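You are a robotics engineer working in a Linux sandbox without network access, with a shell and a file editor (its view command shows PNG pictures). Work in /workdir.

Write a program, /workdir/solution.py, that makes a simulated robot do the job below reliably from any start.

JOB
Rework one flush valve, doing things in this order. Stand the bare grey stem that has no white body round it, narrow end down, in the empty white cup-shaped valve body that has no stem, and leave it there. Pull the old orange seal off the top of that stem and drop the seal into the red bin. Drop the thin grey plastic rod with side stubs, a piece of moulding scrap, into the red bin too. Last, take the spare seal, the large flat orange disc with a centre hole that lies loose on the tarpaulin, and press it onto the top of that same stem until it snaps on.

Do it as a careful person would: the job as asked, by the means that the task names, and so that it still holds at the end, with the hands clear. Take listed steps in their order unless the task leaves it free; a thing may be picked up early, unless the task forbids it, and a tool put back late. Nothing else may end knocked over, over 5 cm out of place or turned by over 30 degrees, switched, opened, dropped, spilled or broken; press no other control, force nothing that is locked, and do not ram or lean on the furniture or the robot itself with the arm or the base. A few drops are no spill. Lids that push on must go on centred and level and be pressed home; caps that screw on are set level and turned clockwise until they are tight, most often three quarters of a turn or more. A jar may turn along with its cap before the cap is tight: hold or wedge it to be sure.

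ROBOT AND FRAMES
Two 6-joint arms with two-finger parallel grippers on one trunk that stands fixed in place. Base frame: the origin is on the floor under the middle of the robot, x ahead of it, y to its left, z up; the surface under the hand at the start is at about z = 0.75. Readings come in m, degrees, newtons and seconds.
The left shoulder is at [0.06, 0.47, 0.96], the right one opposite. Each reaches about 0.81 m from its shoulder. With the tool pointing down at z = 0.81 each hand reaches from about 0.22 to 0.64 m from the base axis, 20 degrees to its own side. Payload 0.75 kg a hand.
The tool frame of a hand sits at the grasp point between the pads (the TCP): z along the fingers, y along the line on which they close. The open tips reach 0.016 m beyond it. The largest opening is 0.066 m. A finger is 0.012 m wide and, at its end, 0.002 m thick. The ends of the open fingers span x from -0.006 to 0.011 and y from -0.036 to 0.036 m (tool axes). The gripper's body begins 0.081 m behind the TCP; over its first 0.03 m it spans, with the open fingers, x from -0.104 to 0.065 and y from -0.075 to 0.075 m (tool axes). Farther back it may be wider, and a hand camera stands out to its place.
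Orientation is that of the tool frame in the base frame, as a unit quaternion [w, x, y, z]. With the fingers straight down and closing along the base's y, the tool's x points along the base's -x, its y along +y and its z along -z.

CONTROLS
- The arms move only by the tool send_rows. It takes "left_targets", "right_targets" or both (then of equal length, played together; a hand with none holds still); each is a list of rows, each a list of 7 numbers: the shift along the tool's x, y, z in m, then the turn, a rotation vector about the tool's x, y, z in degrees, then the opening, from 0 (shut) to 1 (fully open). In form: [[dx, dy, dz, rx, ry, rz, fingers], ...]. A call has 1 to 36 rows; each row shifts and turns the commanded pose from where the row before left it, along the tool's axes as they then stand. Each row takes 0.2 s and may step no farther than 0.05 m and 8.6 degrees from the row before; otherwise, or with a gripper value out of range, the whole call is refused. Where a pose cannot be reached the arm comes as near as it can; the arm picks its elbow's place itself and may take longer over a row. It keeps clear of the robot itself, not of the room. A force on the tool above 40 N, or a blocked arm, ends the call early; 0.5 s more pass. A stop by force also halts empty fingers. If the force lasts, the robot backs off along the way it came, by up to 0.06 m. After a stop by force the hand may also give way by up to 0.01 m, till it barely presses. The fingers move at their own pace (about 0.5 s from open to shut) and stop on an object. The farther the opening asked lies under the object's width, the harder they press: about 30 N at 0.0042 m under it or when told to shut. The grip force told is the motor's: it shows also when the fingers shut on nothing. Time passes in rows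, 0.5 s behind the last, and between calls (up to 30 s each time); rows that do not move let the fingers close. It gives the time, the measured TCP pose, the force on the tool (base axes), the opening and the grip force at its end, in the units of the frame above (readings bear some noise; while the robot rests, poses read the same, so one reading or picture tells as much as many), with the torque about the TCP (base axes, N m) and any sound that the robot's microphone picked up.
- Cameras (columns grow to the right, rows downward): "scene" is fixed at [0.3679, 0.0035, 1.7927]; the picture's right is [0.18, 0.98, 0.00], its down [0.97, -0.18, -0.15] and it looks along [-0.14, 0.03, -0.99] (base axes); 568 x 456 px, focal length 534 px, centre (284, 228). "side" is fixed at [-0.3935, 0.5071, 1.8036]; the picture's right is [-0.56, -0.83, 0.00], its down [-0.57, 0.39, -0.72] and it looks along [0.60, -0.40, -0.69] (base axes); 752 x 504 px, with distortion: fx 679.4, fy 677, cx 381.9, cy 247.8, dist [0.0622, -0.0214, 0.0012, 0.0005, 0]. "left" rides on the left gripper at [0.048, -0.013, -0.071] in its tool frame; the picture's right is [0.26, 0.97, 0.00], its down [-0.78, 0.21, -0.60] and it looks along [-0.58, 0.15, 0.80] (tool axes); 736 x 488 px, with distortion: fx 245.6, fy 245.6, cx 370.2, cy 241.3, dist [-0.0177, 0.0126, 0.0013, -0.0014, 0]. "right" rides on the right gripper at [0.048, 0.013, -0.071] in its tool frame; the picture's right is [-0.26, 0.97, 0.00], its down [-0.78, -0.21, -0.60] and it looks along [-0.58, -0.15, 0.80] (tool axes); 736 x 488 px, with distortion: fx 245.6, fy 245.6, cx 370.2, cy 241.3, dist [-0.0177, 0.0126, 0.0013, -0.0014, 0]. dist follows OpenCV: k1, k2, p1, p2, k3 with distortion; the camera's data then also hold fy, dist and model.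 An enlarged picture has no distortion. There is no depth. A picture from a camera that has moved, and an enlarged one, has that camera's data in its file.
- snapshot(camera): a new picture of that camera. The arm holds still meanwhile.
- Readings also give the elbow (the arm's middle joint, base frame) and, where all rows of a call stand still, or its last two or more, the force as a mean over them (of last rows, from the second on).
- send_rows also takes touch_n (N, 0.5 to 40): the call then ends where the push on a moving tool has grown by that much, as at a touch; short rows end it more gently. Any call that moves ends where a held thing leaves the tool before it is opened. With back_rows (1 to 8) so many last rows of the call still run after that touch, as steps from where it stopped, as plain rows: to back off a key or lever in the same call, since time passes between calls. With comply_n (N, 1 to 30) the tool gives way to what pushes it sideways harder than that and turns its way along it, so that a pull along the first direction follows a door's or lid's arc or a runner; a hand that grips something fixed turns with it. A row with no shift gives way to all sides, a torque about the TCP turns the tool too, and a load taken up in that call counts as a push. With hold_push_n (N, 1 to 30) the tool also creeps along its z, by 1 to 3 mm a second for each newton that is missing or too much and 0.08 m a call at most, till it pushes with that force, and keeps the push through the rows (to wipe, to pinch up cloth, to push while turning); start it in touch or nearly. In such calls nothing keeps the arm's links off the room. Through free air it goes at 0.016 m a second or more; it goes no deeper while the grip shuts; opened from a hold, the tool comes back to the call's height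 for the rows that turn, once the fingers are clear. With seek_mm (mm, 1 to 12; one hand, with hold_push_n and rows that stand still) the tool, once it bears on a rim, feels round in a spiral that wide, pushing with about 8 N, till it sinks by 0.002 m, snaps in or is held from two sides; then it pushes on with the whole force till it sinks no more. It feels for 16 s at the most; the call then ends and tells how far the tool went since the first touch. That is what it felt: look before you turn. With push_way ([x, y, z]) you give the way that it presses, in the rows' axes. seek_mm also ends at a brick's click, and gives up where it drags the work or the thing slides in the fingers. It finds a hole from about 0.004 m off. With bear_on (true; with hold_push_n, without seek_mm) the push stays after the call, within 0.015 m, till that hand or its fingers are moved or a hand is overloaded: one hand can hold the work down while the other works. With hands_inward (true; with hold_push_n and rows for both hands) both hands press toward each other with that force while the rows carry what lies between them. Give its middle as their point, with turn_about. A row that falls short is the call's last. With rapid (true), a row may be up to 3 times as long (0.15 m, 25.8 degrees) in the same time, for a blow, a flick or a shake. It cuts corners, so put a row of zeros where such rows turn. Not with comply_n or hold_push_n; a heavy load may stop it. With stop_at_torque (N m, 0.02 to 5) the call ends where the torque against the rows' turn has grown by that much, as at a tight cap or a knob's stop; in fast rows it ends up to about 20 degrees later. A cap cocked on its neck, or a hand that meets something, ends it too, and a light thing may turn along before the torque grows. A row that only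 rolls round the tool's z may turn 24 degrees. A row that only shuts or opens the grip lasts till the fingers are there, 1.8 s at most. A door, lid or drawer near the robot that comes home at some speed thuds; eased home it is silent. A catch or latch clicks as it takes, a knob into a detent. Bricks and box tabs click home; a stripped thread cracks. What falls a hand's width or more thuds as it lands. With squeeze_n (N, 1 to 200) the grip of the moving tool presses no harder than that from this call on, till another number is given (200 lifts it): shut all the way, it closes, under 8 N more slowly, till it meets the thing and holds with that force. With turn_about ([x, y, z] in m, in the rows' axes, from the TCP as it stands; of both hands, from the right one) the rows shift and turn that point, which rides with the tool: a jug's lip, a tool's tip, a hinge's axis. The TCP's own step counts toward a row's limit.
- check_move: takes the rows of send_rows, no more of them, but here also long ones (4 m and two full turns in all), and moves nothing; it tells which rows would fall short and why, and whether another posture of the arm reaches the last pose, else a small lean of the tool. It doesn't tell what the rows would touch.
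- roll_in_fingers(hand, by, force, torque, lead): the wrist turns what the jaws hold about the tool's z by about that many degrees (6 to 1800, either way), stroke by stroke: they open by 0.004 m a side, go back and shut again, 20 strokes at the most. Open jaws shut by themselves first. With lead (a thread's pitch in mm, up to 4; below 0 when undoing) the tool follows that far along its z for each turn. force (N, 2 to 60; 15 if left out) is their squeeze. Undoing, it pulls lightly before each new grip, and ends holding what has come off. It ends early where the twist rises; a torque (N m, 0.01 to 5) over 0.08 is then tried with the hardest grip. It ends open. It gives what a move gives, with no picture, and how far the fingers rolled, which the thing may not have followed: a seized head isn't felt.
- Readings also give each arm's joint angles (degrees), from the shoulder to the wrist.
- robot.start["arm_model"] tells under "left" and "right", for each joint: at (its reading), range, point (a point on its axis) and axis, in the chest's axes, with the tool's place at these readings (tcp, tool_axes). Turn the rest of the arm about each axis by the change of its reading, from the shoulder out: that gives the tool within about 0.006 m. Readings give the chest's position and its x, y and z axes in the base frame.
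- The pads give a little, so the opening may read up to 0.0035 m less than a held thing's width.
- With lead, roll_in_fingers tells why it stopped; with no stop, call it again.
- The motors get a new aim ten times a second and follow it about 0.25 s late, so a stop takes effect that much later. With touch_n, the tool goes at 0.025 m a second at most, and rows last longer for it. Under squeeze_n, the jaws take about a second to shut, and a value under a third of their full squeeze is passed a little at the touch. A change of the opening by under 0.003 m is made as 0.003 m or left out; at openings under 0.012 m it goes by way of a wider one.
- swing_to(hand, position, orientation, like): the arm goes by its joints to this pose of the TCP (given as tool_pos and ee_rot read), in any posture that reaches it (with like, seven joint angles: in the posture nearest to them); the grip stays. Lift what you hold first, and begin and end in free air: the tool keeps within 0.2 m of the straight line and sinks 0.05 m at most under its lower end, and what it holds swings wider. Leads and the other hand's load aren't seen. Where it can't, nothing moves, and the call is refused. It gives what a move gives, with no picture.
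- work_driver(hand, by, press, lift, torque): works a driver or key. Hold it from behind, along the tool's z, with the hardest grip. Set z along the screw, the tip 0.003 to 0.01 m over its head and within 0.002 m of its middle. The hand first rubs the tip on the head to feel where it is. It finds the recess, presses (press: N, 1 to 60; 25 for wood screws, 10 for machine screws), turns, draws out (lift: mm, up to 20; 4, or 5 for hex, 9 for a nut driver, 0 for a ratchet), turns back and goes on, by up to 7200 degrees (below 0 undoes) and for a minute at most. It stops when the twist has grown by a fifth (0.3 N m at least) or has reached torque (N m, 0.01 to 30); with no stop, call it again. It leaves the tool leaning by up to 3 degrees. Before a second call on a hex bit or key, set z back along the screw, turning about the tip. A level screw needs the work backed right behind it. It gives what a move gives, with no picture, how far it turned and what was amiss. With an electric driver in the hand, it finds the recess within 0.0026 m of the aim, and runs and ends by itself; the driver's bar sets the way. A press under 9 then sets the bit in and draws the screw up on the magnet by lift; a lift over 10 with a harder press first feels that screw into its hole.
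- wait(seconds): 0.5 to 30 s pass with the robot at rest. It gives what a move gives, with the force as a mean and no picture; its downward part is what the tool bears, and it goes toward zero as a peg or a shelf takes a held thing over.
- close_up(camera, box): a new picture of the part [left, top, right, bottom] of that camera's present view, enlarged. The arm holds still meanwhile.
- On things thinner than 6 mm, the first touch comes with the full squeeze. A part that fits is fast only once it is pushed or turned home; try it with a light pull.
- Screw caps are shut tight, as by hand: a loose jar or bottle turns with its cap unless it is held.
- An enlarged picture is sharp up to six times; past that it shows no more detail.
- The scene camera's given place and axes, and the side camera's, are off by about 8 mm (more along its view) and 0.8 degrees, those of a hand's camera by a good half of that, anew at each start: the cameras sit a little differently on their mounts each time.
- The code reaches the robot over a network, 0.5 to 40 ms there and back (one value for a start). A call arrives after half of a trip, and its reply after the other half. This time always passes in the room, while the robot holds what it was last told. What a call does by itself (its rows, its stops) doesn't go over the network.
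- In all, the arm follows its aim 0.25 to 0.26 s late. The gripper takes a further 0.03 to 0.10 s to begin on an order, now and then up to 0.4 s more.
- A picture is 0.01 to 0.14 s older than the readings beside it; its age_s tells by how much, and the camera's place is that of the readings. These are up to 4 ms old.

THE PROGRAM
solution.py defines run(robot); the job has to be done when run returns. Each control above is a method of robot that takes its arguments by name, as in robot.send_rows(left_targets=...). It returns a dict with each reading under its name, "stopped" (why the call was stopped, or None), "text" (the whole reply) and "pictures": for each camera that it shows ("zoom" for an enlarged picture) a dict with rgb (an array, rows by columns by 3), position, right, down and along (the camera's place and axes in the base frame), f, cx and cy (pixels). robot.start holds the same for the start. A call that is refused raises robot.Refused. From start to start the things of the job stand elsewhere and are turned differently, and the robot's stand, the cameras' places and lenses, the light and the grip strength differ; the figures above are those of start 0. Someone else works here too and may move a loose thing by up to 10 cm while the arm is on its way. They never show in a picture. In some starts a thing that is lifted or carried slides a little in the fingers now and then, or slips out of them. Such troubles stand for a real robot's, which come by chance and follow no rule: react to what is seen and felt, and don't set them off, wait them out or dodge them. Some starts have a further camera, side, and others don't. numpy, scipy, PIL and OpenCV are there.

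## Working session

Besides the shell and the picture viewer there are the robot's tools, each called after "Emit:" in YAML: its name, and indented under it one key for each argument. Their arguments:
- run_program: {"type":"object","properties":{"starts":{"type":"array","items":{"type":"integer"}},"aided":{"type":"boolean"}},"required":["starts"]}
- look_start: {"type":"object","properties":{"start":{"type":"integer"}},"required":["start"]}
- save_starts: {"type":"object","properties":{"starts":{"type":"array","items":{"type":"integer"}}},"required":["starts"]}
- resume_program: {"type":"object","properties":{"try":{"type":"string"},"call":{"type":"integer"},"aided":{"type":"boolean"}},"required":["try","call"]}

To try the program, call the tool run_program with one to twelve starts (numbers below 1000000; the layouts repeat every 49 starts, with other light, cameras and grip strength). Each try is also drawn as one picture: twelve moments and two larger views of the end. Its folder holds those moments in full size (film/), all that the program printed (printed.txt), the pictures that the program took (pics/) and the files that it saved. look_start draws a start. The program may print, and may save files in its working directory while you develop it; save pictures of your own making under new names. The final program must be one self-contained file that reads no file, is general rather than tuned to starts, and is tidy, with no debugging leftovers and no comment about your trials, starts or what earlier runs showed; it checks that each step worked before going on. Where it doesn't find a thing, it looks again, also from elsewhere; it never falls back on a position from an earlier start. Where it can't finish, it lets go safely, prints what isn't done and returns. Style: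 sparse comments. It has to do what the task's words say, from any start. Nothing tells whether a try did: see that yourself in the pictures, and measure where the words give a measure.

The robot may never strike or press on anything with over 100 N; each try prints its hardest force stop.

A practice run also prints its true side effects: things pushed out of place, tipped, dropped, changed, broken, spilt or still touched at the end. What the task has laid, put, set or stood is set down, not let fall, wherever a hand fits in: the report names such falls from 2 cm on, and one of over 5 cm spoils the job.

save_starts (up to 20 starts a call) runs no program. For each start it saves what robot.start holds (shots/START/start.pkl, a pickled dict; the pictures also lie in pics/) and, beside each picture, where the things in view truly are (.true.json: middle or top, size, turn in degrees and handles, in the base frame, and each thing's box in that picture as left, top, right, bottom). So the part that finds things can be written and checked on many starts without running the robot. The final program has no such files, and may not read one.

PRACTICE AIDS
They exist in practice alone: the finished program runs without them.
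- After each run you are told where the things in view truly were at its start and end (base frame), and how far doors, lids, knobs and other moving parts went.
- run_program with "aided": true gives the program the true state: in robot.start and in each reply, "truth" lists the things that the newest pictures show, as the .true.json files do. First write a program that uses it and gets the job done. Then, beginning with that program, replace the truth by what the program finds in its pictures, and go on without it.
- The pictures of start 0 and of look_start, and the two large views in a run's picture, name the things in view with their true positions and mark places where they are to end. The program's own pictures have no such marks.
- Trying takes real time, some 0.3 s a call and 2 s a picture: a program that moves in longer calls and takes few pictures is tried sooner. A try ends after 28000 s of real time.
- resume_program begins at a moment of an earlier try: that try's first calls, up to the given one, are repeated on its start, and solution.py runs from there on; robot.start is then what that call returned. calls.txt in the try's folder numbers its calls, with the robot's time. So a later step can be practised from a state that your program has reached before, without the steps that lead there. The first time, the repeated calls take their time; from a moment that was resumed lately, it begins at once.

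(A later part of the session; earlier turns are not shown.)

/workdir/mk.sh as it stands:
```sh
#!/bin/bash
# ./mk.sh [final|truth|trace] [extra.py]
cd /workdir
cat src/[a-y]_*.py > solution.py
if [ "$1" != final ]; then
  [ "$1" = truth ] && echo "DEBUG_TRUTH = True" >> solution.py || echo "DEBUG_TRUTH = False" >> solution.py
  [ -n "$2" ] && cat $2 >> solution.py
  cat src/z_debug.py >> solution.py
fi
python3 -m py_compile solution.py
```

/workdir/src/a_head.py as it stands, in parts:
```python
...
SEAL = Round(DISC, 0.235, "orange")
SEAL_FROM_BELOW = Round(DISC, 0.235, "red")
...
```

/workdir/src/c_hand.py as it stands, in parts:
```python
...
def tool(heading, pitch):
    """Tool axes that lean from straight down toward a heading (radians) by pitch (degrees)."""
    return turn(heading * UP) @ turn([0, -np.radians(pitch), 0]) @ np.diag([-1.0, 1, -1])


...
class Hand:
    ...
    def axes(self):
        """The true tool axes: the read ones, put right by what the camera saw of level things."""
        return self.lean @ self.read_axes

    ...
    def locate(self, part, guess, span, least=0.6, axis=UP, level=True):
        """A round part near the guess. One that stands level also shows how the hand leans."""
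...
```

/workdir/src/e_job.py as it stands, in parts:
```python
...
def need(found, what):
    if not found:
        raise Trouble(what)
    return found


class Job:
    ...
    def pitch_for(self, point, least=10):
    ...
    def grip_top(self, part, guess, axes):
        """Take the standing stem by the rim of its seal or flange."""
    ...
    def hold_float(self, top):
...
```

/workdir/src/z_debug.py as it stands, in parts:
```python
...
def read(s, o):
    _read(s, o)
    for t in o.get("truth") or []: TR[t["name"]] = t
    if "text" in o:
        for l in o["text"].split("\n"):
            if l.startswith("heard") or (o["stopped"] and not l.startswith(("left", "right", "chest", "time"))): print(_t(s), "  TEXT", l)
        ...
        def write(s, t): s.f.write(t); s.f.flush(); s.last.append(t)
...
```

```bash
cd /workdir && cat src/e_job.py src/z_debug.py
```

```text
# ---------------------------------------------------------------- the job

CARRY_HEIGHT = TABLE + 0.385
SEAL_OVER_RIM = SEAL.height - CUP.height
SEAL_OVER_FLANGE = SEAL.height - FLANGE.height
FLOAT_UNDER_SEAL = 0.056

FINDERS = {
    "stem": lambda view: find_round(view, SEAL, BENCH),
    "cup": lambda view: find_round(view, CUP, BENCH),
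    "spare": lambda view: find_round(view, SPARE, BENCH),
    "sprue": lambda view: find_sprue(view, BENCH),
    "bin": find_bin,
}


def need(found, what):
    if not found:
        raise Trouble(what)
    return found


class Job:
    def __init__(self, robot):
        self.robot = robot
        self.left, self.right = Hand(robot, "left"), Hand(robot, "right")
        self.seen = {}
        self.home = None

    # -- getting about and looking

    def rise(self, hand, height=CLEAR_HEIGHT):
        """Go up to a clear height, drawing the arm in where it is too stretched for that."""
        if hand.place[2] < height - 0.02:
            place = hand.place * FLAT + height * UP
            while hand.stretch(place, hand.axes) > STRETCH:
                place = place - 0.01 * bearing(hand.heading(place))
            hand.move(place + 0.01 * UP)

    def park(self, hand):
        self.rise(hand)
        heading = -0.15 * np.sign(hand.shoulder[1])
        pitch = degrees_between(hand.axes[:, 2], -UP) if hand.holding else 5
        hand.move(hand.shoulder * FLAT + 0.25 * bearing(heading) + (CARRY_HEIGHT + 0.01) * UP,
                  tool(heading, pitch), step=0.04)

    def views(self):
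        self.park(self.left)
        for camera in ("scene", "side"):
            if camera in self.robot.start["pictures"]:
                yield View(self.robot.snapshot(camera=camera)["pictures"][camera])
        if not self.left.holding:
            for x, y in ((0.36, 0.22), (0.28, 0.1), (0.46, 0.36)):
                place = np.array([x, y, 1.17])
                self.left.move(place, tool(self.left.heading(place), 12), step=0.04)
                yield self.left.look()

    def survey(self, *names, also=()):
        """Find the named things, from other viewpoints too if need be."""
        for name in names:
            self.seen.pop(name, None)
        for count, view in enumerate(self.views()):
            for name in names + (also if count == 0 else ()):
                if name not in names or name not in self.seen:
                    found = FINDERS[name](view)
                    if found:
                        self.seen[name] = found
            if all(name in self.seen for name in names):
                return [self.seen[name] for name in names]
        raise Trouble("can't find the " + " and the ".join(n for n in names if n not in self.seen))

    def pitch_for(self, point, least=10):
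        hand = self.left
        for pitch in range(least, 55, 5):
            axes = tool(hand.heading(point), pitch)
            if max(hand.stretch(point + up * UP - back * axes[:, 2], axes)
                   for up, back in ((0.02, 0), (0.02, 0.07))) < STRETCH:
                break
        return pitch

    def hover(self, part, guess, axes):
        """Look at the stem's top from just above it."""
        hand = self.left
        self.rise(hand)
        hand.move(guess - 0.07 * axes[:, 2] + (0.02 + SEAL.height - part.height) * UP, axes)
        return need(hand.locate(part, guess, 0.045), "the stem is not where it was")

    def grip_top(self, part, guess, axes):
        """Take the standing stem by the rim of its seal or flange."""
        hand = self.left
        found = self.hover(part, guess, axes)
        for back, slack in ((0.05, 0.002), (0.027, 0.0012)):
            hand.track(found.centre - axes @ (PAD + [0, 0, back]), axes, 0.015, slack)
            found = need(hand.locate(part, found.centre, 0.012), "the stem has moved")
        hand.track(found.centre - axes @ PAD, axes, 0.006, 0.001 + 0.001 * UP)
        hand.fingers(0)
        need(0.05 < hand.gap < 0.061, "the stem is not in the fingers")
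        return found.centre

    def let_go_top(self):
        hand = self.left
        hand.fingers(1)
        hand.track(hand.place - 0.035 * hand.axes[:, 2] + 0.015 * UP, hand.axes, 0.008, 0.006)

    def held_seal(self, offset, axis):
        """Centre and axis of the seal in the left hand, in tool axes."""
        hand = self.left
        need(hand.holding and hand.gap > 0.045, "the seal has left the fingers")
        found = need(hand.locate(SEAL, hand.place + hand.axes @ offset, 0.012, 0.5, hand.axes @ axis, False),
                     "the seal is not seen in the fingers")
        return hand.axes.T @ (found.centre - hand.place), hand.axes.T @ found.axis

    # -- step 1

    def stand_stem(self):
        hand = self.left
        stem, cup = self.survey("stem", "cup", also=("bin", "spare", "sprue"))
        if norm((stem.centre - cup.centre) * FLAT) > 0.035:
            pitch, lifted = self.plan_lift(stem.centre, cup.centre)
            rim = self.look_at_cup(cup.centre, pitch, 0)
            lean = hand.lean
            self.grip_top(SEAL, stem.centre, tool(hand.heading(stem.centre), pitch))
            axis = hand.axes.T @ UP
            hand.move(hand.place + 0.035 * UP, step=0.01)
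            hand.move(lifted, step=0.02)
            again = self.look_at_cup(rim, pitch, 0.09)
            if norm(again - rim) > 0.02:
                rim, lean = again, hand.lean
            hand.lean = lean
            self.insert(rim, axis, pitch)
            self.let_go_top()
            stem = SimpleNamespace(centre=rim + SEAL_OVER_RIM * UP)
        self.top = self.check_seated(SEAL, stem.centre)

    def plan_lift(self, stem, cup):
        """The least pitch at which the stem can be lifted without brushing the cup."""
        hand = self.left
        for pitch in range(self.pitch_for(stem + 0.015 * bearing(hand.heading(stem))), 60, 5):
            lifted = stem * FLAT + CARRY_HEIGHT * UP
            while hand.stretch(lifted, tool(hand.heading(stem), pitch)) > STRETCH:
                lifted = lifted - 0.01 * bearing(hand.heading(stem))
            if off_segment(cup, stem, lifted) > min(0.085, norm((cup - stem) * FLAT) - 0.005):
                break
        return pitch, lifted

    def look_at_cup(self, guess, pitch, aside):
        hand = self.left
        heading = hand.heading(guess)
        axes, height = tool(heading, pitch), CARRY_HEIGHT if aside else CLEAR_HEIGHT
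        corners = guess + box_points((-0.045, 0.045), (-0.045, 0.045), (-0.11, 0))
        for back in np.arange(0, 0.25, 0.02):
            place = guess * FLAT + height * UP - back * bearing(heading) + aside * bearing(heading + np.pi / 2)
            view = hand.view(hand.picture, place, axes)
            if view.inside(view.project(corners)).all():
                break
        hand.move(place, axes, step=0.02 if aside else 0.03)
        rim = need(hand.locate(CUP, guess, 0.04, 0.45), "the cup is not where it was").centre
        if not aside:
            hand.track(place + (rim - guess) * FLAT, axes, 0.03, 0.006)
            rim = need(hand.locate(CUP, rim, 0.012), "the cup has moved").centre
        return rim

    def insert(self, rim, axis, pitch):
        hand = self.left
        axes, seat = tool(hand.heading(rim), pitch), rim + SEAL_OVER_RIM * UP
        hand.move(seat * FLAT + CARRY_HEIGHT * UP, axes, step=0.02)
        offset, seen_axis = self.held_seal(PAD, axis)
        if degrees_between(axis, seen_axis) > 3:
            axis = seen_axis
        axes = tilt_to(axes @ axis).T @ axes
        place = seat - axes @ offset
        hand.track(place + 0.14 * UP, axes, 0.015, 0.0015 + 0.005 * UP)
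        hand.track(place + 0.04 * UP, axes, 0.015, 0.0015 + 0.005 * UP)
        free = hand.bear_down(place, axes, 6)
        for k in range(24):
            if hand.place[2] < place[2] + 0.005:
                break
            wobble = (0.002 + 0.0004 * k) * bearing(k * np.pi / 3)
            hand.nudge((place + wobble - hand.place) * FLAT - 0.002 * UP * (hand.force[2] < free + 10))
        need(hand.place[2] < place[2] + 0.005, "the stem does not go home in the cup")
        hand.ease()

    def check_seated(self, part, guess):
        """The stem's top, once it is seen to stand at full depth in the cup."""
        hand = self.left
        top = self.hover(part, guess, tool(hand.heading(guess), self.pitch_for(guess, 5))).centre
        rise = part.height - CUP.height
        rim = need(hand.locate(CUP, top - rise * UP, 0.012, 0.3, level=False), "the cup is not under the stem")
        need(norm(top - rise * UP - rim.centre) < 0.02, "the stem does not stand in the cup")
        return top

    # -- step 2

    def slide_valve(self, part, top, spot):
        """Lead the cup along the table by the stem that stands in it."""
        hand = self.left
        middle = (top + spot) / 2
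        axes = tool(hand.heading(middle), max(self.pitch_for(top), self.pitch_for(spot)))
        top = self.grip_top(part, top, axes)
        shift = (spot - top) * FLAT
        hand.track(hand.place + 0.003 * UP, axes, slack=0.002 - 0.001 * UP)
        hand.track(hand.place + shift, axes, 0.005, 0.002)
        hand.bear_down(hand.place - 0.003 * UP, axes, 3)
        hand.ease()
        self.let_go_top()
        return self.check_seated(part, top + shift)

    def hold_float(self, top):
        hand = self.right
        heading = hand.heading(top)

        def pose(back):
            axes = tool(hand.heading(top), 82)
            return (top - FLOAT_UNDER_SEAL * UP - axes @ PAD
                    - back * (bearing(hand.heading(top)) - 0.3 * UP)), axes

        hand.move(top - 0.3 * bearing(heading) + 0.1 * UP, tool(heading, 35), step=0.04)
        hand.swing(*pose(0.15))
        hand.move(*pose(0.11))
        for back, span in ((0.075, 0.06), (0.05, 0.02), (0.038, 0.012)):
            top = need(hand.locate(SEAL_FROM_BELOW, top, span, 0.35), "the right hand can't see the stem").centre
            hand.track(*pose(back), 0.012, 0.0015 + 0.006 * UP)
        hand.track(*pose(0.004), 0.007, 0.002 + 0.006 * UP)
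        hand.fingers(0)
        need(0.047 < hand.gap < 0.056, "the right hand has missed the float")

    def withdraw_right(self):
        hand = self.right
        if degrees_between(hand.axes[:, 2], -UP) > 60:
            back = -bearing(hand.heading(hand.place))
            hand.ease()
            hand.fingers(1)
            height = hand.place[2]
            for _ in range(6):
                hand.nudge(0.01 * back + np.clip(height + 0.004 - hand.place[2], 0, 0.012) * UP)
            hand.move(hand.aim + 0.07 * back + 0.06 * UP)
            heading = hand.heading(hand.place)
            hand.swing(hand.shoulder * FLAT + 0.42 * bearing(heading) + 1.1 * UP, tool(heading, 30))
        self.park(hand)

    def pull_seal(self):
        left, right = self.left, self.right
        top = self.top
        if self.home is None:
            self.home = top
        loose = [(self.seen["spare"].centre, 0.03)] if "spare" in self.seen else []
        if "sprue" in self.seen:
            rod = self.seen["sprue"]
            loose += [(rod.centre + s * rod.axis, 0.005) for s in np.linspace(-0.05, 0.05, 5)]
        spot = work_spot(Room(self.seen["bin"], top), left, right, loose)
        if norm(spot - top) > 0.015:
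            top = self.slide_valve(SEAL, top, spot)
        facing = right.heading(top) - np.pi
        heading = min(left.heading(top), facing + np.radians(42))
        top = self.top = self.grip_top(SEAL, top, tool(heading, self.pitch_for(top)))
        self.hold_float(top)
        left.read(right.reply)
        left.heard, seal_start, float_start = "", left.place[2], right.place[2]
        right.nudge(-0.03 * UP)
        for _ in range(40):
            left.nudge(0.003 * UP)
            right.read(left.reply)
            if "pop" in left.heard or left.place[2] - seal_start > 0.008:
                break
            if right.place[2] > float_start + 0.001 and norm(right.force) < 34:
                right.nudge(-0.006 * UP)
        need("pop" in left.heard, "the old seal does not come off")
        left.track(left.place + 0.03 * UP, left.axes, 0.01, 0.01)
        self.rise(left, CLEAR_HEIGHT + 0.03)
        self.withdraw_right()
        self.held_seal(PAD, left.axes.T @ UP)
        self.drop_in_bin()

    def drop_in_bin(self):
        hand, reject_bin = self.left, self.seen["bin"]
        towards = unit((hand.shoulder - reject_bin.centre) * FLAT)
        target = reject_bin.centre + 0.035 * towards + (BIN_SIZE[2] + 0.055) * UP
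        for pitch in range(25, 60, 5):
            axes = tool(hand.heading(target), pitch)
            if hand.stretch(target, axes) < STRETCH:
                break
        entry = target * FLAT + (CLEAR_HEIGHT + 0.02) * UP
        while hand.stretch(entry, axes) > STRETCH:
            entry = entry + 0.01 * towards
        self.rise(hand, CLEAR_HEIGHT + 0.02)
        hand.move(entry, axes)
        hand.move(target + 0.008 * UP)
        need(hand.holding, "the fingers are empty")
        hand.fingers(1)
        hand.move(entry + 0.02 * UP)

    def slide_home(self):
        top = self.check_seated(FLANGE, self.top - SEAL_OVER_FLANGE * UP)
        if norm((top - self.home) * FLAT) > 0.018:
            top = self.slide_valve(FLANGE, top, self.home - SEAL_OVER_FLANGE * UP)
        self.flange = top

    # -- step 3

    def enter(self, grasp, height):
        hand = self.left
        hand.opening = grasp.gap / FULL_GAP
        hand.move(grasp.entry + 0.01 * UP, grasp.axes)
        low = grasp.place + 0.03 * UP
        share = np.clip((height - 0.03) / (grasp.entry[2] - low[2]), 0, 1)
        hand.track(low + share * (grasp.entry - low), grasp.axes, 0.02, 0.005)

    def leave(self, grasp):
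        hand = self.left
        hand.ease()
        hand.track(hand.place + 0.03 * UP, grasp.axes, 0.008, 0.01)
        hand.track(grasp.entry, grasp.axes, 0.02, 0.015)

    def locate_sprue(self, rod, span):
        hand = self.left
        view = hand.zoom(rod.centre, 0.06 + span)
        found = need(find_sprue(view, around(rod.centre, 0.06 + span), rod.centre[2], 0.06),
                     "the sprue is not where it was")
        found.axis = found.axis * np.sign(found.axis @ rod.axis)
        if found.length > 0.088:
            found.centre = view.place + (found.centre - view.place) * SPRUE_LENGTH / found.length
        else:
            found.centre = found.centre + found.axis * ((rod.centre - found.centre) @ found.axis)
        need(norm(found.centre - rod.centre) < span and degrees_between(found.axis, rod.axis) < 10,
             "the sprue has moved")
        return found

    def bin_sprue(self):
        hand = self.left
        first, cup, reject_bin = self.survey("sprue", "cup", "bin")
        place = first.centre * FLAT + CLEAR_HEIGHT * UP
        while hand.stretch(place, tool(hand.heading(place), 0)) > STRETCH:
            place = place - 0.01 * bearing(hand.heading(place))
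        hand.move(place, tool(hand.heading(place), 0))
        rod = self.locate_sprue(first, 0.045)
        room = Room(reject_bin, cup.centre, rod.centre - first.centre)
        grasp = room.choose(hand, rod_grasps(rod, room))
        need(grasp.clearance > 0, "there is no room to take the sprue")
        self.enter(grasp, 0.08)
        for height, span in ((0.035, 0.025), (0.018, 0.012)):
            rod = self.locate_sprue(rod, span)
            place = rod.centre + grasp.along - SPRUE_RADIUS * UP + grasp.offset
            hand.track(place + height * UP, grasp.axes, 0.012, 0.002 + 0.003 * UP)
        hand.bear_down(place, grasp.axes, 5)
        hand.fingers(0)
        self.leave(grasp)
        need(hand.holding, "the sprue is not in the fingers")
        self.drop_in_bin()

    # -- step 4

    def pick_disc(self, guess, room):
        hand = self.left
        grasp = room.choose(hand, disc_grasps(hand, guess))
        need(grasp.clearance > 0, "there is no room to take the seal")
        self.enter(grasp, 0.12)
        centre = guess
        for height, span, slack in ((0.06, 0.045, 0.003), (0.03, 0.015, 0.002), (0.016, 0.01, 0.001)):
            centre = need(hand.locate(SPARE, centre, span), "the seal is not where it was").centre
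            place = centre - SPARE.height * UP + grasp.offset
            hand.track(place + height * UP, grasp.axes, 0.012, slack + 0.003 * UP)
        hand.bear_down(place, grasp.axes, 5)
        hand.fingers(0)
        held = hand.axes.T @ (centre - hand.place), hand.axes.T @ UP
        self.leave(grasp)
        return self.held_seal(*held)

    def fit_spare(self):
        hand = self.left
        spare, cup = self.survey("spare", "cup")
        offset, axis = self.pick_disc(spare.centre, Room(self.seen["bin"], cup.centre))
        flange = self.flange
        heading = hand.heading(flange)
        axes = tilt_to(tool(heading, 0) @ axis).T @ tool(heading, 0)
        self.rise(hand, CLEAR_HEIGHT + 0.02)
        for aside, span in ((0.0, 0.03), (0.0, 0.012)):
            place = flange + (SEAL_OVER_FLANGE + 0.045) * UP + 0.045 * bearing(heading) - axes @ offset
            hand.move(place + 0.01 * UP, axes) if span > 0.02 else None
            hand.track(place, axes, 0.015, 0.003)
            flange = need(hand.locate(FLANGE, flange, span), "the stem is not where it was").centre
        offset, axis = self.held_seal(offset, axis)
        axes = tilt_to(axes @ axis).T @ axes
        place = flange + SEAL_OVER_FLANGE * UP - axes @ offset
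        hand.track(place + 0.025 * UP, axes, 0.01, 0.001 + 0.004 * UP)
        hand.track(place + 0.012 * UP, axes, 0.005, 0.0007 + 0.003 * UP)
        hand.heard = ""
        hand.bear_down(place, axes, 30, until="click")
        hand.ease()
        self.let_go_top()
        self.check_seated(SEAL, flange + SEAL_OVER_FLANGE * UP)

    def prepare(self):
        for hand in (self.right, self.left):
            hand.calibrate()
            self.park(hand)
            if hand.mount.fit < 0.8:
                hand.calibrate()


def run(robot):
    job = Job(robot)
    job.prepare()
    for step in (job.stand_stem, job.pull_seal, job.slide_home, job.bin_sprue, job.fit_spare):
        step()
    job.park(job.left)

# ---- development tracing
np.set_printoptions(precision=4, suppress=True, linewidth=220)
TR = {}
def _t(h): return f"{h.reply['time']:6.1f} {h.side[0].upper()}"
def _mm(v): return np.round(np.asarray(v) * 1e3, 1)
_read = Hand.read
def read(s, o):
    _read(s, o)
    for t in o.get("truth") or []: TR[t["name"]] = t
    if "text" in o:
        for l in o["text"].split("\n"):
            if l.startswith("heard") or (o["stopped"] and not l.startswith(("left", "right", "chest", "time"))): print(_t(s), "  TEXT", l)
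Hand.read = read
def wrap(cls, name, after):
    f = getattr(cls, name)
    def g(s, *a, **k):
        r = f(s, *a, **k); after(s, r, *a, **k); return r
    setattr(cls, name, g)
def truth(robot):
    o = robot.snapshot(camera="side" if "side" in robot.start["pictures"] else "scene")
    for t in o.get("truth") or []: TR[t["name"]] = t
    if o.get("truth"): print("         truth", *[f"{k}{TR[n]['centre']}/{TR[n]['tilt']}" for k, n in (("stem", "pull-out valve stem"), ("cup", "take-apart flush valve"), ("old", "orange seal"), ("spare", "spare seal"), ("rod", "plastic sprue")) if n in TR])
def pname(p): return [k for k in ("SEAL", "SEAL_FROM_BELOW", "SPARE", "FLANGE", "CUP") if globals()[k] is p][0]
wrap(Hand, "locate", lambda s, r, part, guess, *a, **k: print(_t(s), "locate", pname(part), *((r.centre, "d", _mm(r.centre - guess), "n", np.degrees(r.axis[:2]).round(1), f"fit {r.fit:.2f}") if r else ("NONE", guess))))
wrap(Hand, "track", lambda s, r, place, *a, **k: print(_t(s), "track", place, "err", _mm(s.place - place), "off", _mm(s.aim - s.place), "F", s.force))
wrap(Hand, "fingers", lambda s, r, g: print(_t(s), "fingers", g, s.gap))
wrap(Hand, "bear_down", lambda s, r, c, *a, **k: print(_t(s), "bear", "at", _mm(s.place - c), "free", r, "F", s.force, "off", _mm(s.aim - s.place)))
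wrap(Hand, "ease", lambda s, r: print(_t(s), "ease", s.place, "F", s.force))
wrap(Hand, "calibrate", lambda s, r: print(_t(s), "mount", s.mount.place, round(s.mount.fit, 2)))
wrap(Hand, "swing", lambda s, r, *a: print(_t(s), "swing", s.place, s.reply[s.side + "_joint angles"]))
wrap(Job, "survey", lambda s, r, *a, **k: print(_t(s.left), "survey", *[f"{n}{s.seen[n].centre}" for n in s.seen]))
wrap(Job, "locate_sprue", lambda s, r, rod, *a: print(_t(s.left), "sprue", r.centre, "d", _mm(r.centre - rod.centre), f"len {r.length:.4f} ang {degrees_between(r.axis, rod.axis):.1f}"))
wrap(Room, "choose", lambda s, r, h, *a: print(_t(h), "grasp", f"clear {r.clearance:.3f} cost {r.cost:.2f} gap {r.gap:.3f} z", r.axes[:, 2], "y", r.axes[:, 1], "entry", _mm(r.entry - r.place)))
if DEBUG_TRUTH:
    for _n in ("insert", "slide_valve", "hold_float", "withdraw_right", "check_seated", "leave"):
        wrap(Job, _n, lambda s, r, *a, **k: truth(s.robot))
_run = run
def run(robot):
    import sys, traceback, builtins
    class Tee:
        def __init__(s): s.f = open("trace.txt", "w"); s.last = []
        def write(s, t): s.f.write(t); s.f.flush(); s.last.append(t)
        def flush(s): pass
    out, sys.stdout = sys.stdout, Tee()
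    try: _run(robot)
    except Exception: print(traceback.format_exc())
    finally:
        t, sys.stdout = sys.stdout, out
        L = "".join(t.last).strip().split("\n")
        print("\n".join([l for l in L if l.startswith(("trouble", "Not", "Done"))] + L[-2:])[-900:])
```

```bash
cd /workdir && cut -c1-210 runs/018_start0/trace.txt | tail -40; ls runs/018_start0/pics | tail -5; ls runs; ls exp
```

```text
 113.9 L track [0.3321 0.2055 1.037 ] err [-2.   1.7 -1.3] off [ 3.1 -2.2 -2.9] F [-11.    7.8  -6.8]
 113.9 L locate SEAL [0.3337 0.2005 0.9866] d [-0.3  0.4 -0.6] n [-0.4  0.4] fit 0.96
 115.6 L track [0.3331 0.2021 1.0137] err [ 0.5  0.9 -0.4] off [-0.6 -2.  -8.9] F [0.9 0.  7.4]
 115.6 L locate SEAL [0.3336 0.2002 0.9865] d [-0.  -0.2 -0. ] n [0.  0.2] fit 0.97
 119.4 L track [0.3346 0.1975 0.9871] err [-0.5  0.8 -0.5] off [-2.5 -2.3 -6.7] F [ 2.  -0.5  7.1]
 121.0 L fingers 0 0.0539
 126.1 R swing [0.2769 0.0621 0.9751] [67.7, 21.4, 0.0, 113.6, -0.4, -36.3, 0.3]
 127.1 R locate SEAL_FROM_BELOW [0.3772 0.2464 1.0097] d [43.5 46.1 23.1] n [ 7.6 -1.3] fit 0.42
 134.9 R   TEXT stops so far: 1, the hardest at 40 N
 134.9 R   TEXT stopped in row 2 (right hand): the force on the tool passed its limit at 40 N (the readings are from after the stop) (hand on the other arm); the commanded pose is now the measured one
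Traceback (most recent call last):
  File "solution.py", line 1132, in run
    try: _run(robot)
         ~~~~^^^^^^^
  File "solution.py", line 1084, in run
    step()
    ~~~~^^
  File "solution.py", line 936, in pull_seal
    self.hold_float(top)
    ~~~~~~~~~~~~~~~^^^^^
  File "solution.py", line 1104, in g
    r = f(s, *a, **k); after(s, r, *a, **k); return r
  File "solution.py", line 902, in hold_float
    hand.track(*pose(back), 0.012, 0.0015 + 0.006 * UP)
    ~~~~~~~~~~^^^^^^^^^^^^^^^^^^^^^^^^^^^^^^^^^^^^^^^^^
  File "solution.py", line 1104, in g
    r = f(s, *a, **k); after(s, r, *a, **k); return r
  File "solution.py", line 457, in track
    self.nudge(error, axes)
    ~~~~~~~~~~^^^^^^^^^^^^^
  File "solution.py", line 442, in nudge
    self.command(self.aim + shift, turn(0.6 * spin) @ self.aim_axes, 0.012)
    ~~~~~~~~~~~~^^^^^^^^^^^^^^^^^^^^^^^^^^^^^^^^^^^^^^^^^^^^^^^^^^^^^^^^^^^
  File "solution.py", line 435, in command
    self.send(rows)
    ~~~~~~~~~^^^^^^
  File "solution.py", line 424, in send
    raise Trouble(f"the {self.side} arm stopped: {reply['stopped']}")
<run_path>.Trouble: the right arm stopped: stopped in row 2 (right hand): the force on the tool passed its limit at 40 N (the readings are from after the stop) (hand on the other arm); the commanded pose is now

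164_zoom.png
167_zoom.json
167_zoom.png
179_zoom.json
179_zoom.png
004_start1
005_start1
006_start0
007_start1
007_start2
007_start3
007_start4
007_start5
007_start7
008_start2
008_start6
009_start2
010_start3
011_start3
012_start3
013_start3
014_start3
015_start3
016_start3
017_start3
018_start0
e1.py
e2.py
e3.py
e4.py
e5.py
e6.py
e7.py
e8.py
e9.py
hand.py
lib.py
vis.py
```

View /workdir/runs/018_start0/pics/179_zoom.png

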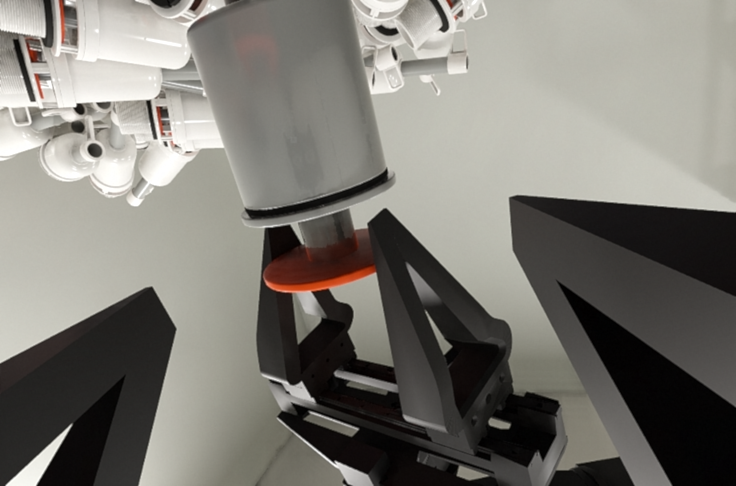

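```bash
cd /workdir && cut -c1-210 runs/018_start0/trace.txt | head -60; cat runs/015_start3/printed.txt | cut -c1-220 | head -60; cat exp/e9.py | head -120
```

```text
   1.6 R fingers 0.3 0.0197
   4.3 R fingers 1 0.0658
   4.3 R mount [ 0.0445  0.0143 -0.0658] 0.83
   9.2 L fingers 0.3 0.02
  11.0 L fingers 1 0.0658
  11.0 L mount [ 0.0509 -0.0127 -0.0688] 0.91
  13.3 L survey stem[0.4317 0.1138 0.985 ] cup[0.3514 0.2535 0.868 ] bin[ 0.3198 -0.1373  0.75  ] spare[0.5004 0.232  0.752 ] sprue[0.2354 0.1176 0.753 ]
  15.7 L locate CUP [0.345  0.2665 0.8687] d [-6.4 13.1  0.7] n [-2.1  2.7] fit 0.89
  18.2 L track [0.3129 0.2904 1.06  ] err [ 2.  -1.3  1.8] off [0.2 0.8 3.1] F [11.2 -9.1  7.1]
  18.2 L locate CUP [0.3449 0.2681 0.8693] d [-0.1  1.6  0.5] n [-0.2  0.1] fit 0.85
  20.2 L locate SEAL [0.4281 0.1248 0.9876] d [-3.6 10.9  2.6] n [ 1.7 -0.4] fit 0.95
  23.1 L track [0.4208 0.1317 1.0367] err [ 0.3  0.2 -0.8] off [ 0.3  0.4 -5.7] F [ 3.5 -4.1  7.5]
  23.1 L locate SEAL [0.428  0.1257 0.9875] d [-0.1  0.9 -0.1] n [-0.2  0.5] fit 0.97
  24.8 L track [0.425  0.1285 1.0144] err [-0.5 -0.1 -0.6] off [ 0.3  0.9 -7.2] F [ 1.6 -2.6  7.5]
  24.8 L locate SEAL [0.428  0.1255 0.9872] d [ 0.  -0.2 -0.3] n [-0.2  0. ] fit 0.91
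  28.7 L track [0.4301 0.1234 0.988 ] err [-0.4  0.2 -0.9] off [ 0.3  0.5 -7.2] F [ 2.  -1.6  6.8]
  30.2 L fingers 0 0.0542
  36.8 L locate CUP [0.3511 0.268  0.865 ] d [ 6.3 -0.1 -4.3] n [-1.3 -1. ] fit 0.71
  38.8 L locate SEAL [0.3378 0.2737 1.136 ] d [ 0.4 -0.1  1.5] n [ 0.  -0.7] fit 0.86
  41.9 L track [0.3468 0.2665 1.1256] err [ 1.  -1.1 -4.5] off [-2.   2.7  2.5] F [11.  -9.6  6.4]
  50.0 L track [0.3468 0.2665 1.0256] err [-1.3  1.2  0.3] off [ 0.8 -1.1 -1.7] F [-8.6  5.6 -4.7]
  58.1 L bear at [ 1.9 -1.1  1.4] free 7.3 F [-0.9 -1.1 14.6] off [ -1.9   2.5 -11.6]
  58.8 L ease [0.3478 0.2661 0.9868] F [-1.4  1.   2.8]
         truth stem[0.35, 0.271, 0.869]/1 cup[0.351, 0.271, 0.809]/0 old[0.348, 0.271, 0.985]/1 spare[0.5, 0.25, 0.752]/0 rod[0.235, 0.135, 0.753]/0
  60.4 L fingers 1 0.0661
  66.0 L track [0.3388 0.2731 1.0334] err [ 0.5  1.2 -0.6] off [ 0.1 -1.1  8.9] F [ 1.  -2.  -9.7]
  67.6 L locate SEAL [0.3502 0.2666 0.9861] d [ 5.4 -1.5 -0.2] n [ 1.2 -0.6] fit 0.92
  67.6 L locate CUP [0.3503 0.2662 0.8693] d [ 0.1 -0.4  0.2] n [-0.8  0.2] fit 0.64
         truth stem[0.352, 0.271, 0.869]/0 cup[0.351, 0.271, 0.809]/0 old[0.352, 0.271, 0.985]/0 spare[0.5, 0.25, 0.752]/0 rod[0.235, 0.135, 0.753]/0
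  68.8 L locate SEAL [0.3504 0.2667 0.9868] d [0.1 0.  0.7] n [ 0.  -0.1] fit 0.89
  73.7 L track [0.346  0.2704 1.0365] err [-0.4  1.1 -0.8] off [-0.9 -2.  -4.6] F [-4.1  2.2 -0.1]
  73.7 L locate SEAL [0.3502 0.2668 0.9865] d [-0.2  0.1 -0.2] n [-0.4  0.1] fit 0.99
  75.4 L track [0.3489 0.2679 1.0137] err [ 1.1 -0.2  0.3] off [-3.2 -0.8 -6.7] F [0.3 0.7 8. ]
  75.4 L locate SEAL [0.3502 0.2668 0.9865] d [ 0.1  0.  -0.1] n [-0.   0.1] fit 0.99
  79.1 L track [0.3525 0.2649 0.987 ] err [ 0.9 -0.  -0.4] off [-2.2 -0.3 -7.3] F [ 2.  -2.1  7.4]
  80.6 L fingers 0 0.0539
  84.2 L track [0.3534 0.2648 0.9885] err [-0.6  0.4 -0.2] off [ 2.8 -2.3  3.2] F [-3.2  1.  -3.8]
  95.1 L track [0.3289 0.1992 0.9883] err [0.9 1.6 0. ] off [-1.  -4.1 -1.5] F [-9.3 11.6 -6.1]
  98.1 L bear at [ 1.7 -1.5  0.4] free 4 F [ 4.7 -7.3 11.3] off [-3.   1.5 -6.9]
  98.9 L ease [0.3305 0.2001 0.9857] F [ 1.4 -2.   1.3]
 100.4 L fingers 1 0.0658
 105.7 L track [0.3245 0.2055 1.0345] err [ 0.1 -0.6 -0.2] off [-0.4 -0.7 11.4] F [-0.8 -1.5 -9.9]
 107.3 L locate SEAL [0.3334 0.1998 0.9862] d [ 7.1 -1.1 -0.3] n [ 0.9 -0. ] fit 1.00
 107.3 L locate CUP [0.3342 0.1987 0.8691] d [ 0.8 -1.1 -0.1] n [-1.   0.4] fit 0.63
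         truth stem[0.335, 0.205, 0.869]/0 cup[0.335, 0.204, 0.809]/0 old[0.335, 0.205, 0.985]/0 spare[0.5, 0.25, 0.752]/0 rod[0.235, 0.135, 0.753]/0
         truth stem[0.335, 0.205, 0.869]/0 cup[0.335, 0.204, 0.809]/0 old[0.335, 0.205, 0.985]/0 spare[0.5, 0.25, 0.752]/0 rod[0.235, 0.135, 0.753]/0
 109.1 L locate SEAL [0.334  0.2001 0.9872] d [0.6 0.3 1.1] n [ 0.1 -0.2] fit 1.00
 113.9 L track [0.3321 0.2055 1.037 ] err [-2.   1.7 -1.3] off [ 3.1 -2.2 -2.9] F [-11.    7.8  -6.8]
 113.9 L locate SEAL [0.3337 0.2005 0.9866] d [-0.3  0.4 -0.6] n [-0.4  0.4] fit 0.96
 115.6 L track [0.3331 0.2021 1.0137] err [ 0.5  0.9 -0.4] off [-0.6 -2.  -8.9] F [0.9 0.  7.4]
 115.6 L locate SEAL [0.3336 0.2002 0.9865] d [-0.  -0.2 -0. ] n [0.  0.2] fit 0.97
 119.4 L track [0.3346 0.1975 0.9871] err [-0.5  0.8 -0.5] off [-2.5 -2.3 -6.7] F [ 2.  -0.5  7.1]
 121.0 L fingers 0 0.0539
 126.1 R swing [0.2769 0.0621 0.9751] [67.7, 21.4, 0.0, 113.6, -0.4, -36.3, 0.3]
 127.1 R locate SEAL_FROM_BELOW [0.3772 0.2464 1.0097] d [43.5 46.1 23.1] n [ 7.6 -1.3] fit 0.42
 134.9 R   TEXT stops so far: 1, the hardest at 40 N
 134.9 R   TEXT stopped in row 2 (right hand): the force on the tool passed its limit at 40 N (the readings are from after the stop) (hand on the other arm); the commanded pose is now the measured one
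Traceback (most recent call last):
  File "solution.py", line 1132, in run
    try: _run(robot)
mount left [ 0.0508 -0.016  -0.0763] 0.9078947368421053
mount right [ 0.0425  0.0156 -0.0612] 0.6842105263157895
  locate seal [0.3403 0.2151 0.9863] [0.4 1.4] q0.88
   settle 3 err [ 0.8  0.1 -1.6] [ 0.3  0.3 -0. ] F [-0.5  0.2  3.9]
  locate seal [0.3408 0.2152 0.9867] [-0.3  0.2] q1.00
   settle 9 err [ 1.2 -1.   0.6] [0.2 0.1 0.1] F [ 5.4 -2.7  6.1]
   settle 6 err [-0.2 -0.2 -0.3] [-0.2 -0.4 -0. ] F [-10.3  10.9  -5.6]
  fingers 0 0.0549 32.9
S by left [0.3407 0.2146 0.9867]
[ 67.8  27.6   0.  104.7   0.  -32.3   0. ] []
swing t=92.5 right cmd[0.2914 0.0949 0.9617] err mm[-1.3  0.5 -3. ] rot[-0.9  0.3  0.3] F[1.8 4.7 6.1] gap0.0661 gf0.1 q[ 67.9  27.6   0.  104.5   0.2 -31.1  -0.2]
 t=93.4 right cmd[0.3066 0.1318 0.9497] err mm[-2.6 -4.  -9.4] rot[-1.   0.4 -0.1] F[ -6.3 -17.8   3.4] gap0.0661 gf0.0 q[ 67.9  34.9   0.   95.3   0.9 -29.   -0.7]
  locate seal [0.3745 0.197  0.9909] [ 2.2 -1. ] q0.65
   track 6+1 err [ 0.  -0.3  0.3] worst [-1.7  1.  -2.3] off [ 2.9  2.6 10.3] [-0.2  0.2 -0. ] F [ -9.1 -18.    2.4]
  locate seal [0.3735 0.1975 0.9914] [0.3 0.5] q0.53
   track 3+1 err [ 0.2 -0.4  0.8] worst [ 1.6 -1.5 -0.9] off [ 1.   4.7 10.4] [-0.2 -0.1  0.1] F [ -8.4 -19.5   2.8]
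  locate seal [0.3713 0.1979 0.9917] [0.4 0.1] q0.46
   track 2+1 err [0.2 0.5 0.5] worst [ 0.2  0.5 -1.3] off [ 0.7  3.9 11.3] [0.4 0.1 0. ] F [ -8.5 -21.    2.7]
  locate seal [0.3705 0.1982 0.9916] [0.2 0.2] q0.40
   track 5+1 err [-0.6  0.1  0.6] worst [-1.1  0.6 -1.1] off [ 3.5  3.3 11.9] [ 0.1  0.  -0.2] F [-12.1 -23.3   2.9]
  fingers 0 0.0522 32.7
 t=107.2 right cmd[0.3727 0.1981 0.9491] err mm[ -4.5  -1.7 -12.8] rot[-1.4  0.6  0.4] F[-11.4 -21.9   2.1] gap0.0522 gf32.7 q[ 64.9  50.2   0.   65.8  -4.1 -14.9   6.4]
  truth [('valv', [0.346, 0.214, 0.87], 1), ('flus', [0.348, 0.214, 0.809], 0), ('oran', [0.344, 0.215, 0.986], 1), ('spar', [0.5, 0.2, 0.752], 0)]
 t=107.2 left cmd[0.3429 0.2127 0.974 ] err mm[ 1.8 -0.9 13.8] rot[-0.8 -1.3  0.2] F[-3.1  3.2 -0.6] gap0.0546 gf32.9 q[ 41.7  -0.5   0.  105.2   1.1  64.7  -0.3]
L 0.9874 [-1.7  3.6 -0.3] gap0.0546 R 0.9356 [ -7.1 -17.1   7.6] 0.0522
L 0.9872 [-1.5  5.7 -0.4] gap0.0546 R 0.9353 [-10.8 -23.1  11.9] 0.0522
L 0.9872 [-0.5  5.6 -0.4] gap0.0546 R 0.9351 [-11.1 -24.6  14.4] 0.0522
L 0.9871 [-0.2  6.   0.9] gap0.0546 R 0.9349 [-10.  -21.3  17.5] 0.0522
L 0.9871 [-2.5  7.7 -7.4] gap0.0546 R 0.9350 [-12.2 -23.2  18.5]
L 0.9868 [ -7.8  13.1 -14.2] gap0.0546 R 0.9350 [-10.2 -18.5  17.7]
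L 0.9870 [ -9.9  13.4 -18.2] gap0.0546 R 0.9352 [ -9.5 -16.8  16.7]
  TEXT ['heard: pop']
L 0.9913 [ -5.3  10.1 -10.7] gap0.0546 R 0.9350 [ -9.  -15.3  16.9]
L 0.9933 [-4.1  4.4 -8.6] gap0.0546 R 0.9350 [ -8.  -13.4  16.6]
L 0.9955 [-3.9  4.1 -9.3] gap0.0546 R 0.9349 [ -6.9 -12.4  16.7]
L 0.9979 [-3.5  3.7 -9. ] gap0.0546 R 0.9349 [ -6.4 -12.8  16. ]
L 0.9997 [-2.7  3.6 -9. ] gap0.0546 R 0.9349 [-6.4 -9.7 16.2]
L 1.0020 [-2.1  2.4 -9.6] gap0.0546 R 0.9349 [-5.1 -9.6 15.1]
L 1.0053 [ -2.2   2.2 -10.6] gap0.0546 R 0.9349 [-6.4 -9.1 15.3]
L 1.0077 [ -1.3   0.8 -10.5] gap0.0546 R 0.9349 [-4.4 -9.1 15.8]
L 1.0104 [ -0.8   0.8 -10.3] gap0.0546 R 0.9349 [-5.3 -8.3 15.4]
L 1.0131 [-0.3  1.7 -9.8] gap0.0546 R 0.9349 [-3.7 -7.3 14.9]
L 1.0160 [ -0.3   1.6 -10.4] gap0.0546 R 0.9349 [-4.7 -7.4 16.1]
L 1.0180 [  1.1   0.1 -10.9] gap0.0546 R 0.9349 [-3.3 -6.5 16.8]
L 1.0216 [  0.5   1.  -11.1] gap0.0546 R 0.9349 [-4.6 -6.2 15.6]
L 1.0242 [  1.2   0.3 -10. ] gap0.0546 R 0.9349 [-3.4 -6.4 15.3]
L 1.0276 [ -0.9  -1.  -10.3] gap0.0546 R 0.9349 [-3.6 -5.4 15. ]
L 1.0307 [ -1.5  -0.5 -10.3] gap0.0546 R 0.9349 [-3.5 -6.4 15.8]
L 1.0338 [  0.2   0.5 -10.9] gap0.0546 R 0.9349 [-2.8 -4.4 15.5]
  truth [('valv', [0.347, 0.221, 0.869], 1), ('flus', [0.349, 0.221, 0.809], 0), ('oran', [0.343, 0.215, 1.032], 1), ('spar', [0.5, 0.2, 0.752], 0)]
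def run(robot):
    fresh(robot)
    T=truth(robot.start); L=Hand(robot,'left'); Rr=Hand(robot,'right'); L.grip=0; Rr.grip=0
    L.mp=np.array([0.0509,-0.0161,-0.0763]); c=robot.start['pictures']['left']; L.mR=L.R.T@View(c).R; L.full=c
    S=np.array([.347,.221,.985]); d=hdir(65)
    Rr.cp=Rr.cp+[0,0,.012]; Rr.cp=Rr.p.copy()
    L.shift([0,0,.04]); Rr.send([[0]*6+[0]]*2); Rr.say(); Rr.shift([0,0,.03]); Rr.say(); Rr.fingers(1); Rr.say()
    [(Rr.shift(-.015*d+[0,0,.008]),Rr.say()) for i in range(4)]; Rr.shift(-.08*d+[0,0,.08]); Rr.swing(np.array([.3,-.42,1.1]),tool(10,10))
    B=np.array([.32,-.17,.92])+[0,.06,0]; h=L.heading(B)
    L.loud=True
    L.go(np.array([.33,.08,1.06]),tool(h,30)); L.go(B,tool(h,40)); L.snap(); L.fingers(1); L.snap(); L.go(np.array([.33,.08,1.08]),tool(h,20)); L.snap()
    P=np.array(T['plastic sprue']['centre'])
    L.go(P+[0,.04,.17],tool(h,0)); L.snap(); L.zoom(P,.07)
    L.go(np.array([.30,.1,1.12]),tool(h,0)); R=tool(L.heading(S),5); L.go(S+[0,0,.09],R); L.snap(); L.zoom(S,.05);L.go(S+[0,0,.04],R); L.zoom(S,.05)
    L.go(S+[0,0,.15],R)
    sc=robot.start['pictures']['scene']; Q=np.array([.42,.1,1.25])
    for roll,g in ((0,1),(0,.2),(90,.2)):
        L.swing(Q,tool(L.heading(Q),90,roll)); L.fingers(g); o=zoom(robot,'scene',sc,L.p-.09*L.R[:,2],.17); print('POSE',L.p,L.R.tolist())
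```

```bash
cd /workdir && python3 - <<'E'
import re
p='src/e_job.py'; s=open(p).read()
s=s.replace('''            top = need(hand.locate(SEAL_FROM_BELOW, top, span, 0.35), "the right hand can't see the stem").centre
            hand.track''','''            found = need(hand.locate(SEAL_FROM_BELOW, top, span, 0.35), "the right hand can't see the stem")
            need(abs((found.centre - top) @ hand.axes[:, 2]) < 0.006 + span / 3, "the stem is not where it was")
            top = found.centre
            hand.track''')
s=s.replace('''        facing = right.heading(top) - np.pi
        heading = min(left.heading(top), facing + np.radians(42))
        top = self.top = self.grip_top(SEAL, top, tool(heading, self.pitch_for(top)))
        self.hold_float(top)
        left.read(right.reply)
''','''        self.hold_float(top)
        left.read(right.reply)
        top = self.top = self.grip_top(SEAL, top, tool(left.heading(top), self.pitch_for(top)))
        right.read(left.reply)
''')
open(p,'w').write(s)
E
./mk.sh truth
```

```text
(no output)
```

Emit:
run_program:
  starts: [0]
  aided: true

```text
start 0: the program ran to its end; ended at 180 s after 218 calls; force stops 0; side effects: open valve was pushed out of place; picture: runs/019_start0/film.png
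truly, at the start (base frame, m): pull-out valve stem middle [0.43, 0.13, 0.869], turned -90.0 degrees; take-apart flush valve middle [0.35, 0.27, 0.809], turned -90.0 degrees; orange seal middle [0.43, 0.13, 0.985], turned -90.0 degrees; reject bin middle [0.32, -0.12, 0.812], turned 0.0 degrees; plastic sprue middle [0.235, 0.135, 0.753], turned 142.0 degrees; spare seal middle [0.5, 0.25, 0.752], turned -90.0 degrees; rubber washer middle [0.527, -0.063, 0.79], turned 25.0 degrees; rubber washer middle [0.507, -0.086, 0.778], turned 122.0 degrees; rubber washer middle [0.514, -0.092, 0.778], turned 87.0 degrees; rubber washer middle [0.538, -0.055, 0.789], turned 144.0 degrees; rubber washer middle [0.521, -0.102, 0.779], turned 82.0 degrees; rubber washer middle [0.527, -0.111, 0.779], turned -179.0 degrees; rubber washer middle [0.536, -0.123, 0.778], turned -121.0 degrees; torn rubber washer middle [0.622, 0.537, 0.786], turned 17.0 degrees; valve base middle [0.622, 0.534, 0.785], turned 17.0 degrees; rubber washer middle [0.589, -0.084, 0.806], turned -51.0 degrees
truly, at the end (base frame, m): pull-out valve stem middle [0.335, 0.209, 0.869], turned -82.0 degrees; take-apart flush valve middle [0.335, 0.209, 0.809], turned -93.0 degrees; orange seal middle [0.312, -0.098, 0.756], turned -104.0 degrees; reject bin middle [0.32, -0.12, 0.813], turned 0.0 degrees; plastic sprue middle [0.235, 0.135, 0.753], turned 142.0 degrees; spare seal middle [0.5, 0.25, 0.752], turned -90.0 degrees; rubber washer middle [0.538, -0.055, 0.789], turned 144.0 degrees; rubber washer middle [0.527, -0.063, 0.79], turned 25.0 degrees; rubber washer middle [0.507, -0.086, 0.778], turned 122.0 degrees
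truly, parts that move: valve stem slides from 0 (shut) to -32 (open) mm: 1.5 at the start, 0.4 to 1.5 on the way, 1.5 at the end
    raise Trouble(what)
<run_path>.Trouble: the stem is not where it was
```

```bash
cd /workdir && cut -c1-210 runs/019_start0/trace.txt | tail -n +43 | grep -v '^    \|^  File'; ls runs/019_start0/pics | tail -4
```

```text
 115.6 L locate SEAL [0.3312 0.2003 0.9864] d [ 6.1 -3.4 -0.4] n [1.2 0.2] fit 1.00
 115.6 L locate CUP [0.3334 0.2004 0.8693] d [ 2.1  0.2 -0. ] n [-1.   0.3] fit 0.62
 121.0 R swing [0.2748 0.0625 0.9762] [68.0, 21.3, 0.0, 113.7, -0.3, -36.3, 0.2]
 121.9 R locate SEAL_FROM_BELOW [0.3444 0.2004 0.9825] d [13.2  0.1 -3.8] n [ 0.5 -0. ] fit 0.85
 125.4 R track [0.3153 0.1317 0.952 ] err [-0.6  1.2 -1.1] off [ 4.2  2.4 10.9] F [ -7.4 -15.8   2.4]
 125.4 R locate SEAL_FROM_BELOW [0.3433 0.1997 0.983 ] d [-1.1 -0.7  0.5] n [0.2 0.2] fit 0.82
 127.0 R track [0.324 0.154 0.945] err [ 1.4  0.2 -0.3] off [ 1.4  2.2 11.5] F [ -8.6 -17.1   2.8]
 127.0 R locate SEAL_FROM_BELOW [0.3438 0.2014 0.9849] d [0.4 1.7 1.9] n [-0.4  0.5] fit 0.54
 129.2 R track [0.3291 0.1668 0.9433] err [0.6 0.1 0.6] off [-1.8  3.2 10.7] F [ -3.6 -11.7   4. ]
 133.6 R track [0.3424 0.1981 0.9331] err [ 0.   0.5 -0.1] off [ 2.6  2.  13.2] F [ -8.6 -22.3   3.2]
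 135.1 R fingers 0 0.0516
 135.9 L locate SEAL [0.3329 0.2011 0.9874] d [1.7 0.8 1. ] n [0.5 0.4] fit 0.99
 140.0 L track [0.3289 0.2051 1.0371] err [-0.3  1.4  1.4] off [-0.2  1.  -1.7] F [-0.3  0.5  0.8]
 140.0 L locate SEAL [0.3326 0.201  0.9869] d [-0.4 -0.1 -0.5] n [-0.6 -0.5] fit 0.93
 141.9 L track [0.3313 0.2022 1.014 ] err [ 0.6  1.1 -0.3] off [-0.8 -0.1 -7.7] F [ 1.9 -0.4  7.3]
 141.9 L locate SEAL [0.3324 0.201  0.9867] d [-0.2 -0.  -0.2] n [-0.2  0.1] fit 0.83
 145.7 L track [0.3345 0.1989 0.9872] err [ 0.   0.9 -0.1] off [-1.1 -0.3 -7. ] F [ 1.9 -1.7  7.1]
 147.3 L fingers 0 0.0539
 151.3 L   TEXT heard: pop
 151.3 R   TEXT heard: pop
 154.6 L track [0.3339 0.2025 1.0185] err [-0.7 -0.7 -0.6] off [-0.6  1.4 11. ] F [ 4.2 -6.5 -3.6]
 157.2 R ease [0.3446 0.2027 0.9326] F [2.3 4.6 5.9]
 158.5 R fingers 1 0.0658
 167.6 R swing [ 0.226  -0.082   1.0811] [67.0, -5.1, 0.0, 96.0, -0.3, 62.6, 0.1]
 155.7 L locate SEAL [0.3326 0.2028 1.088 ] d [ 0.6 -0.4  0.2] n [-0.  -0.2] fit 0.81
 175.9 L   TEXT heard: thud
 175.9 L fingers 1 0.0658
 180.2 L locate FLANGE NONE [0.3324 0.201  0.9627]
Traceback (most recent call last):
<run_path>.Trouble: the stem is not where it was

239_zoom.json
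239_zoom.png
246_zoom.json
246_zoom.png
```

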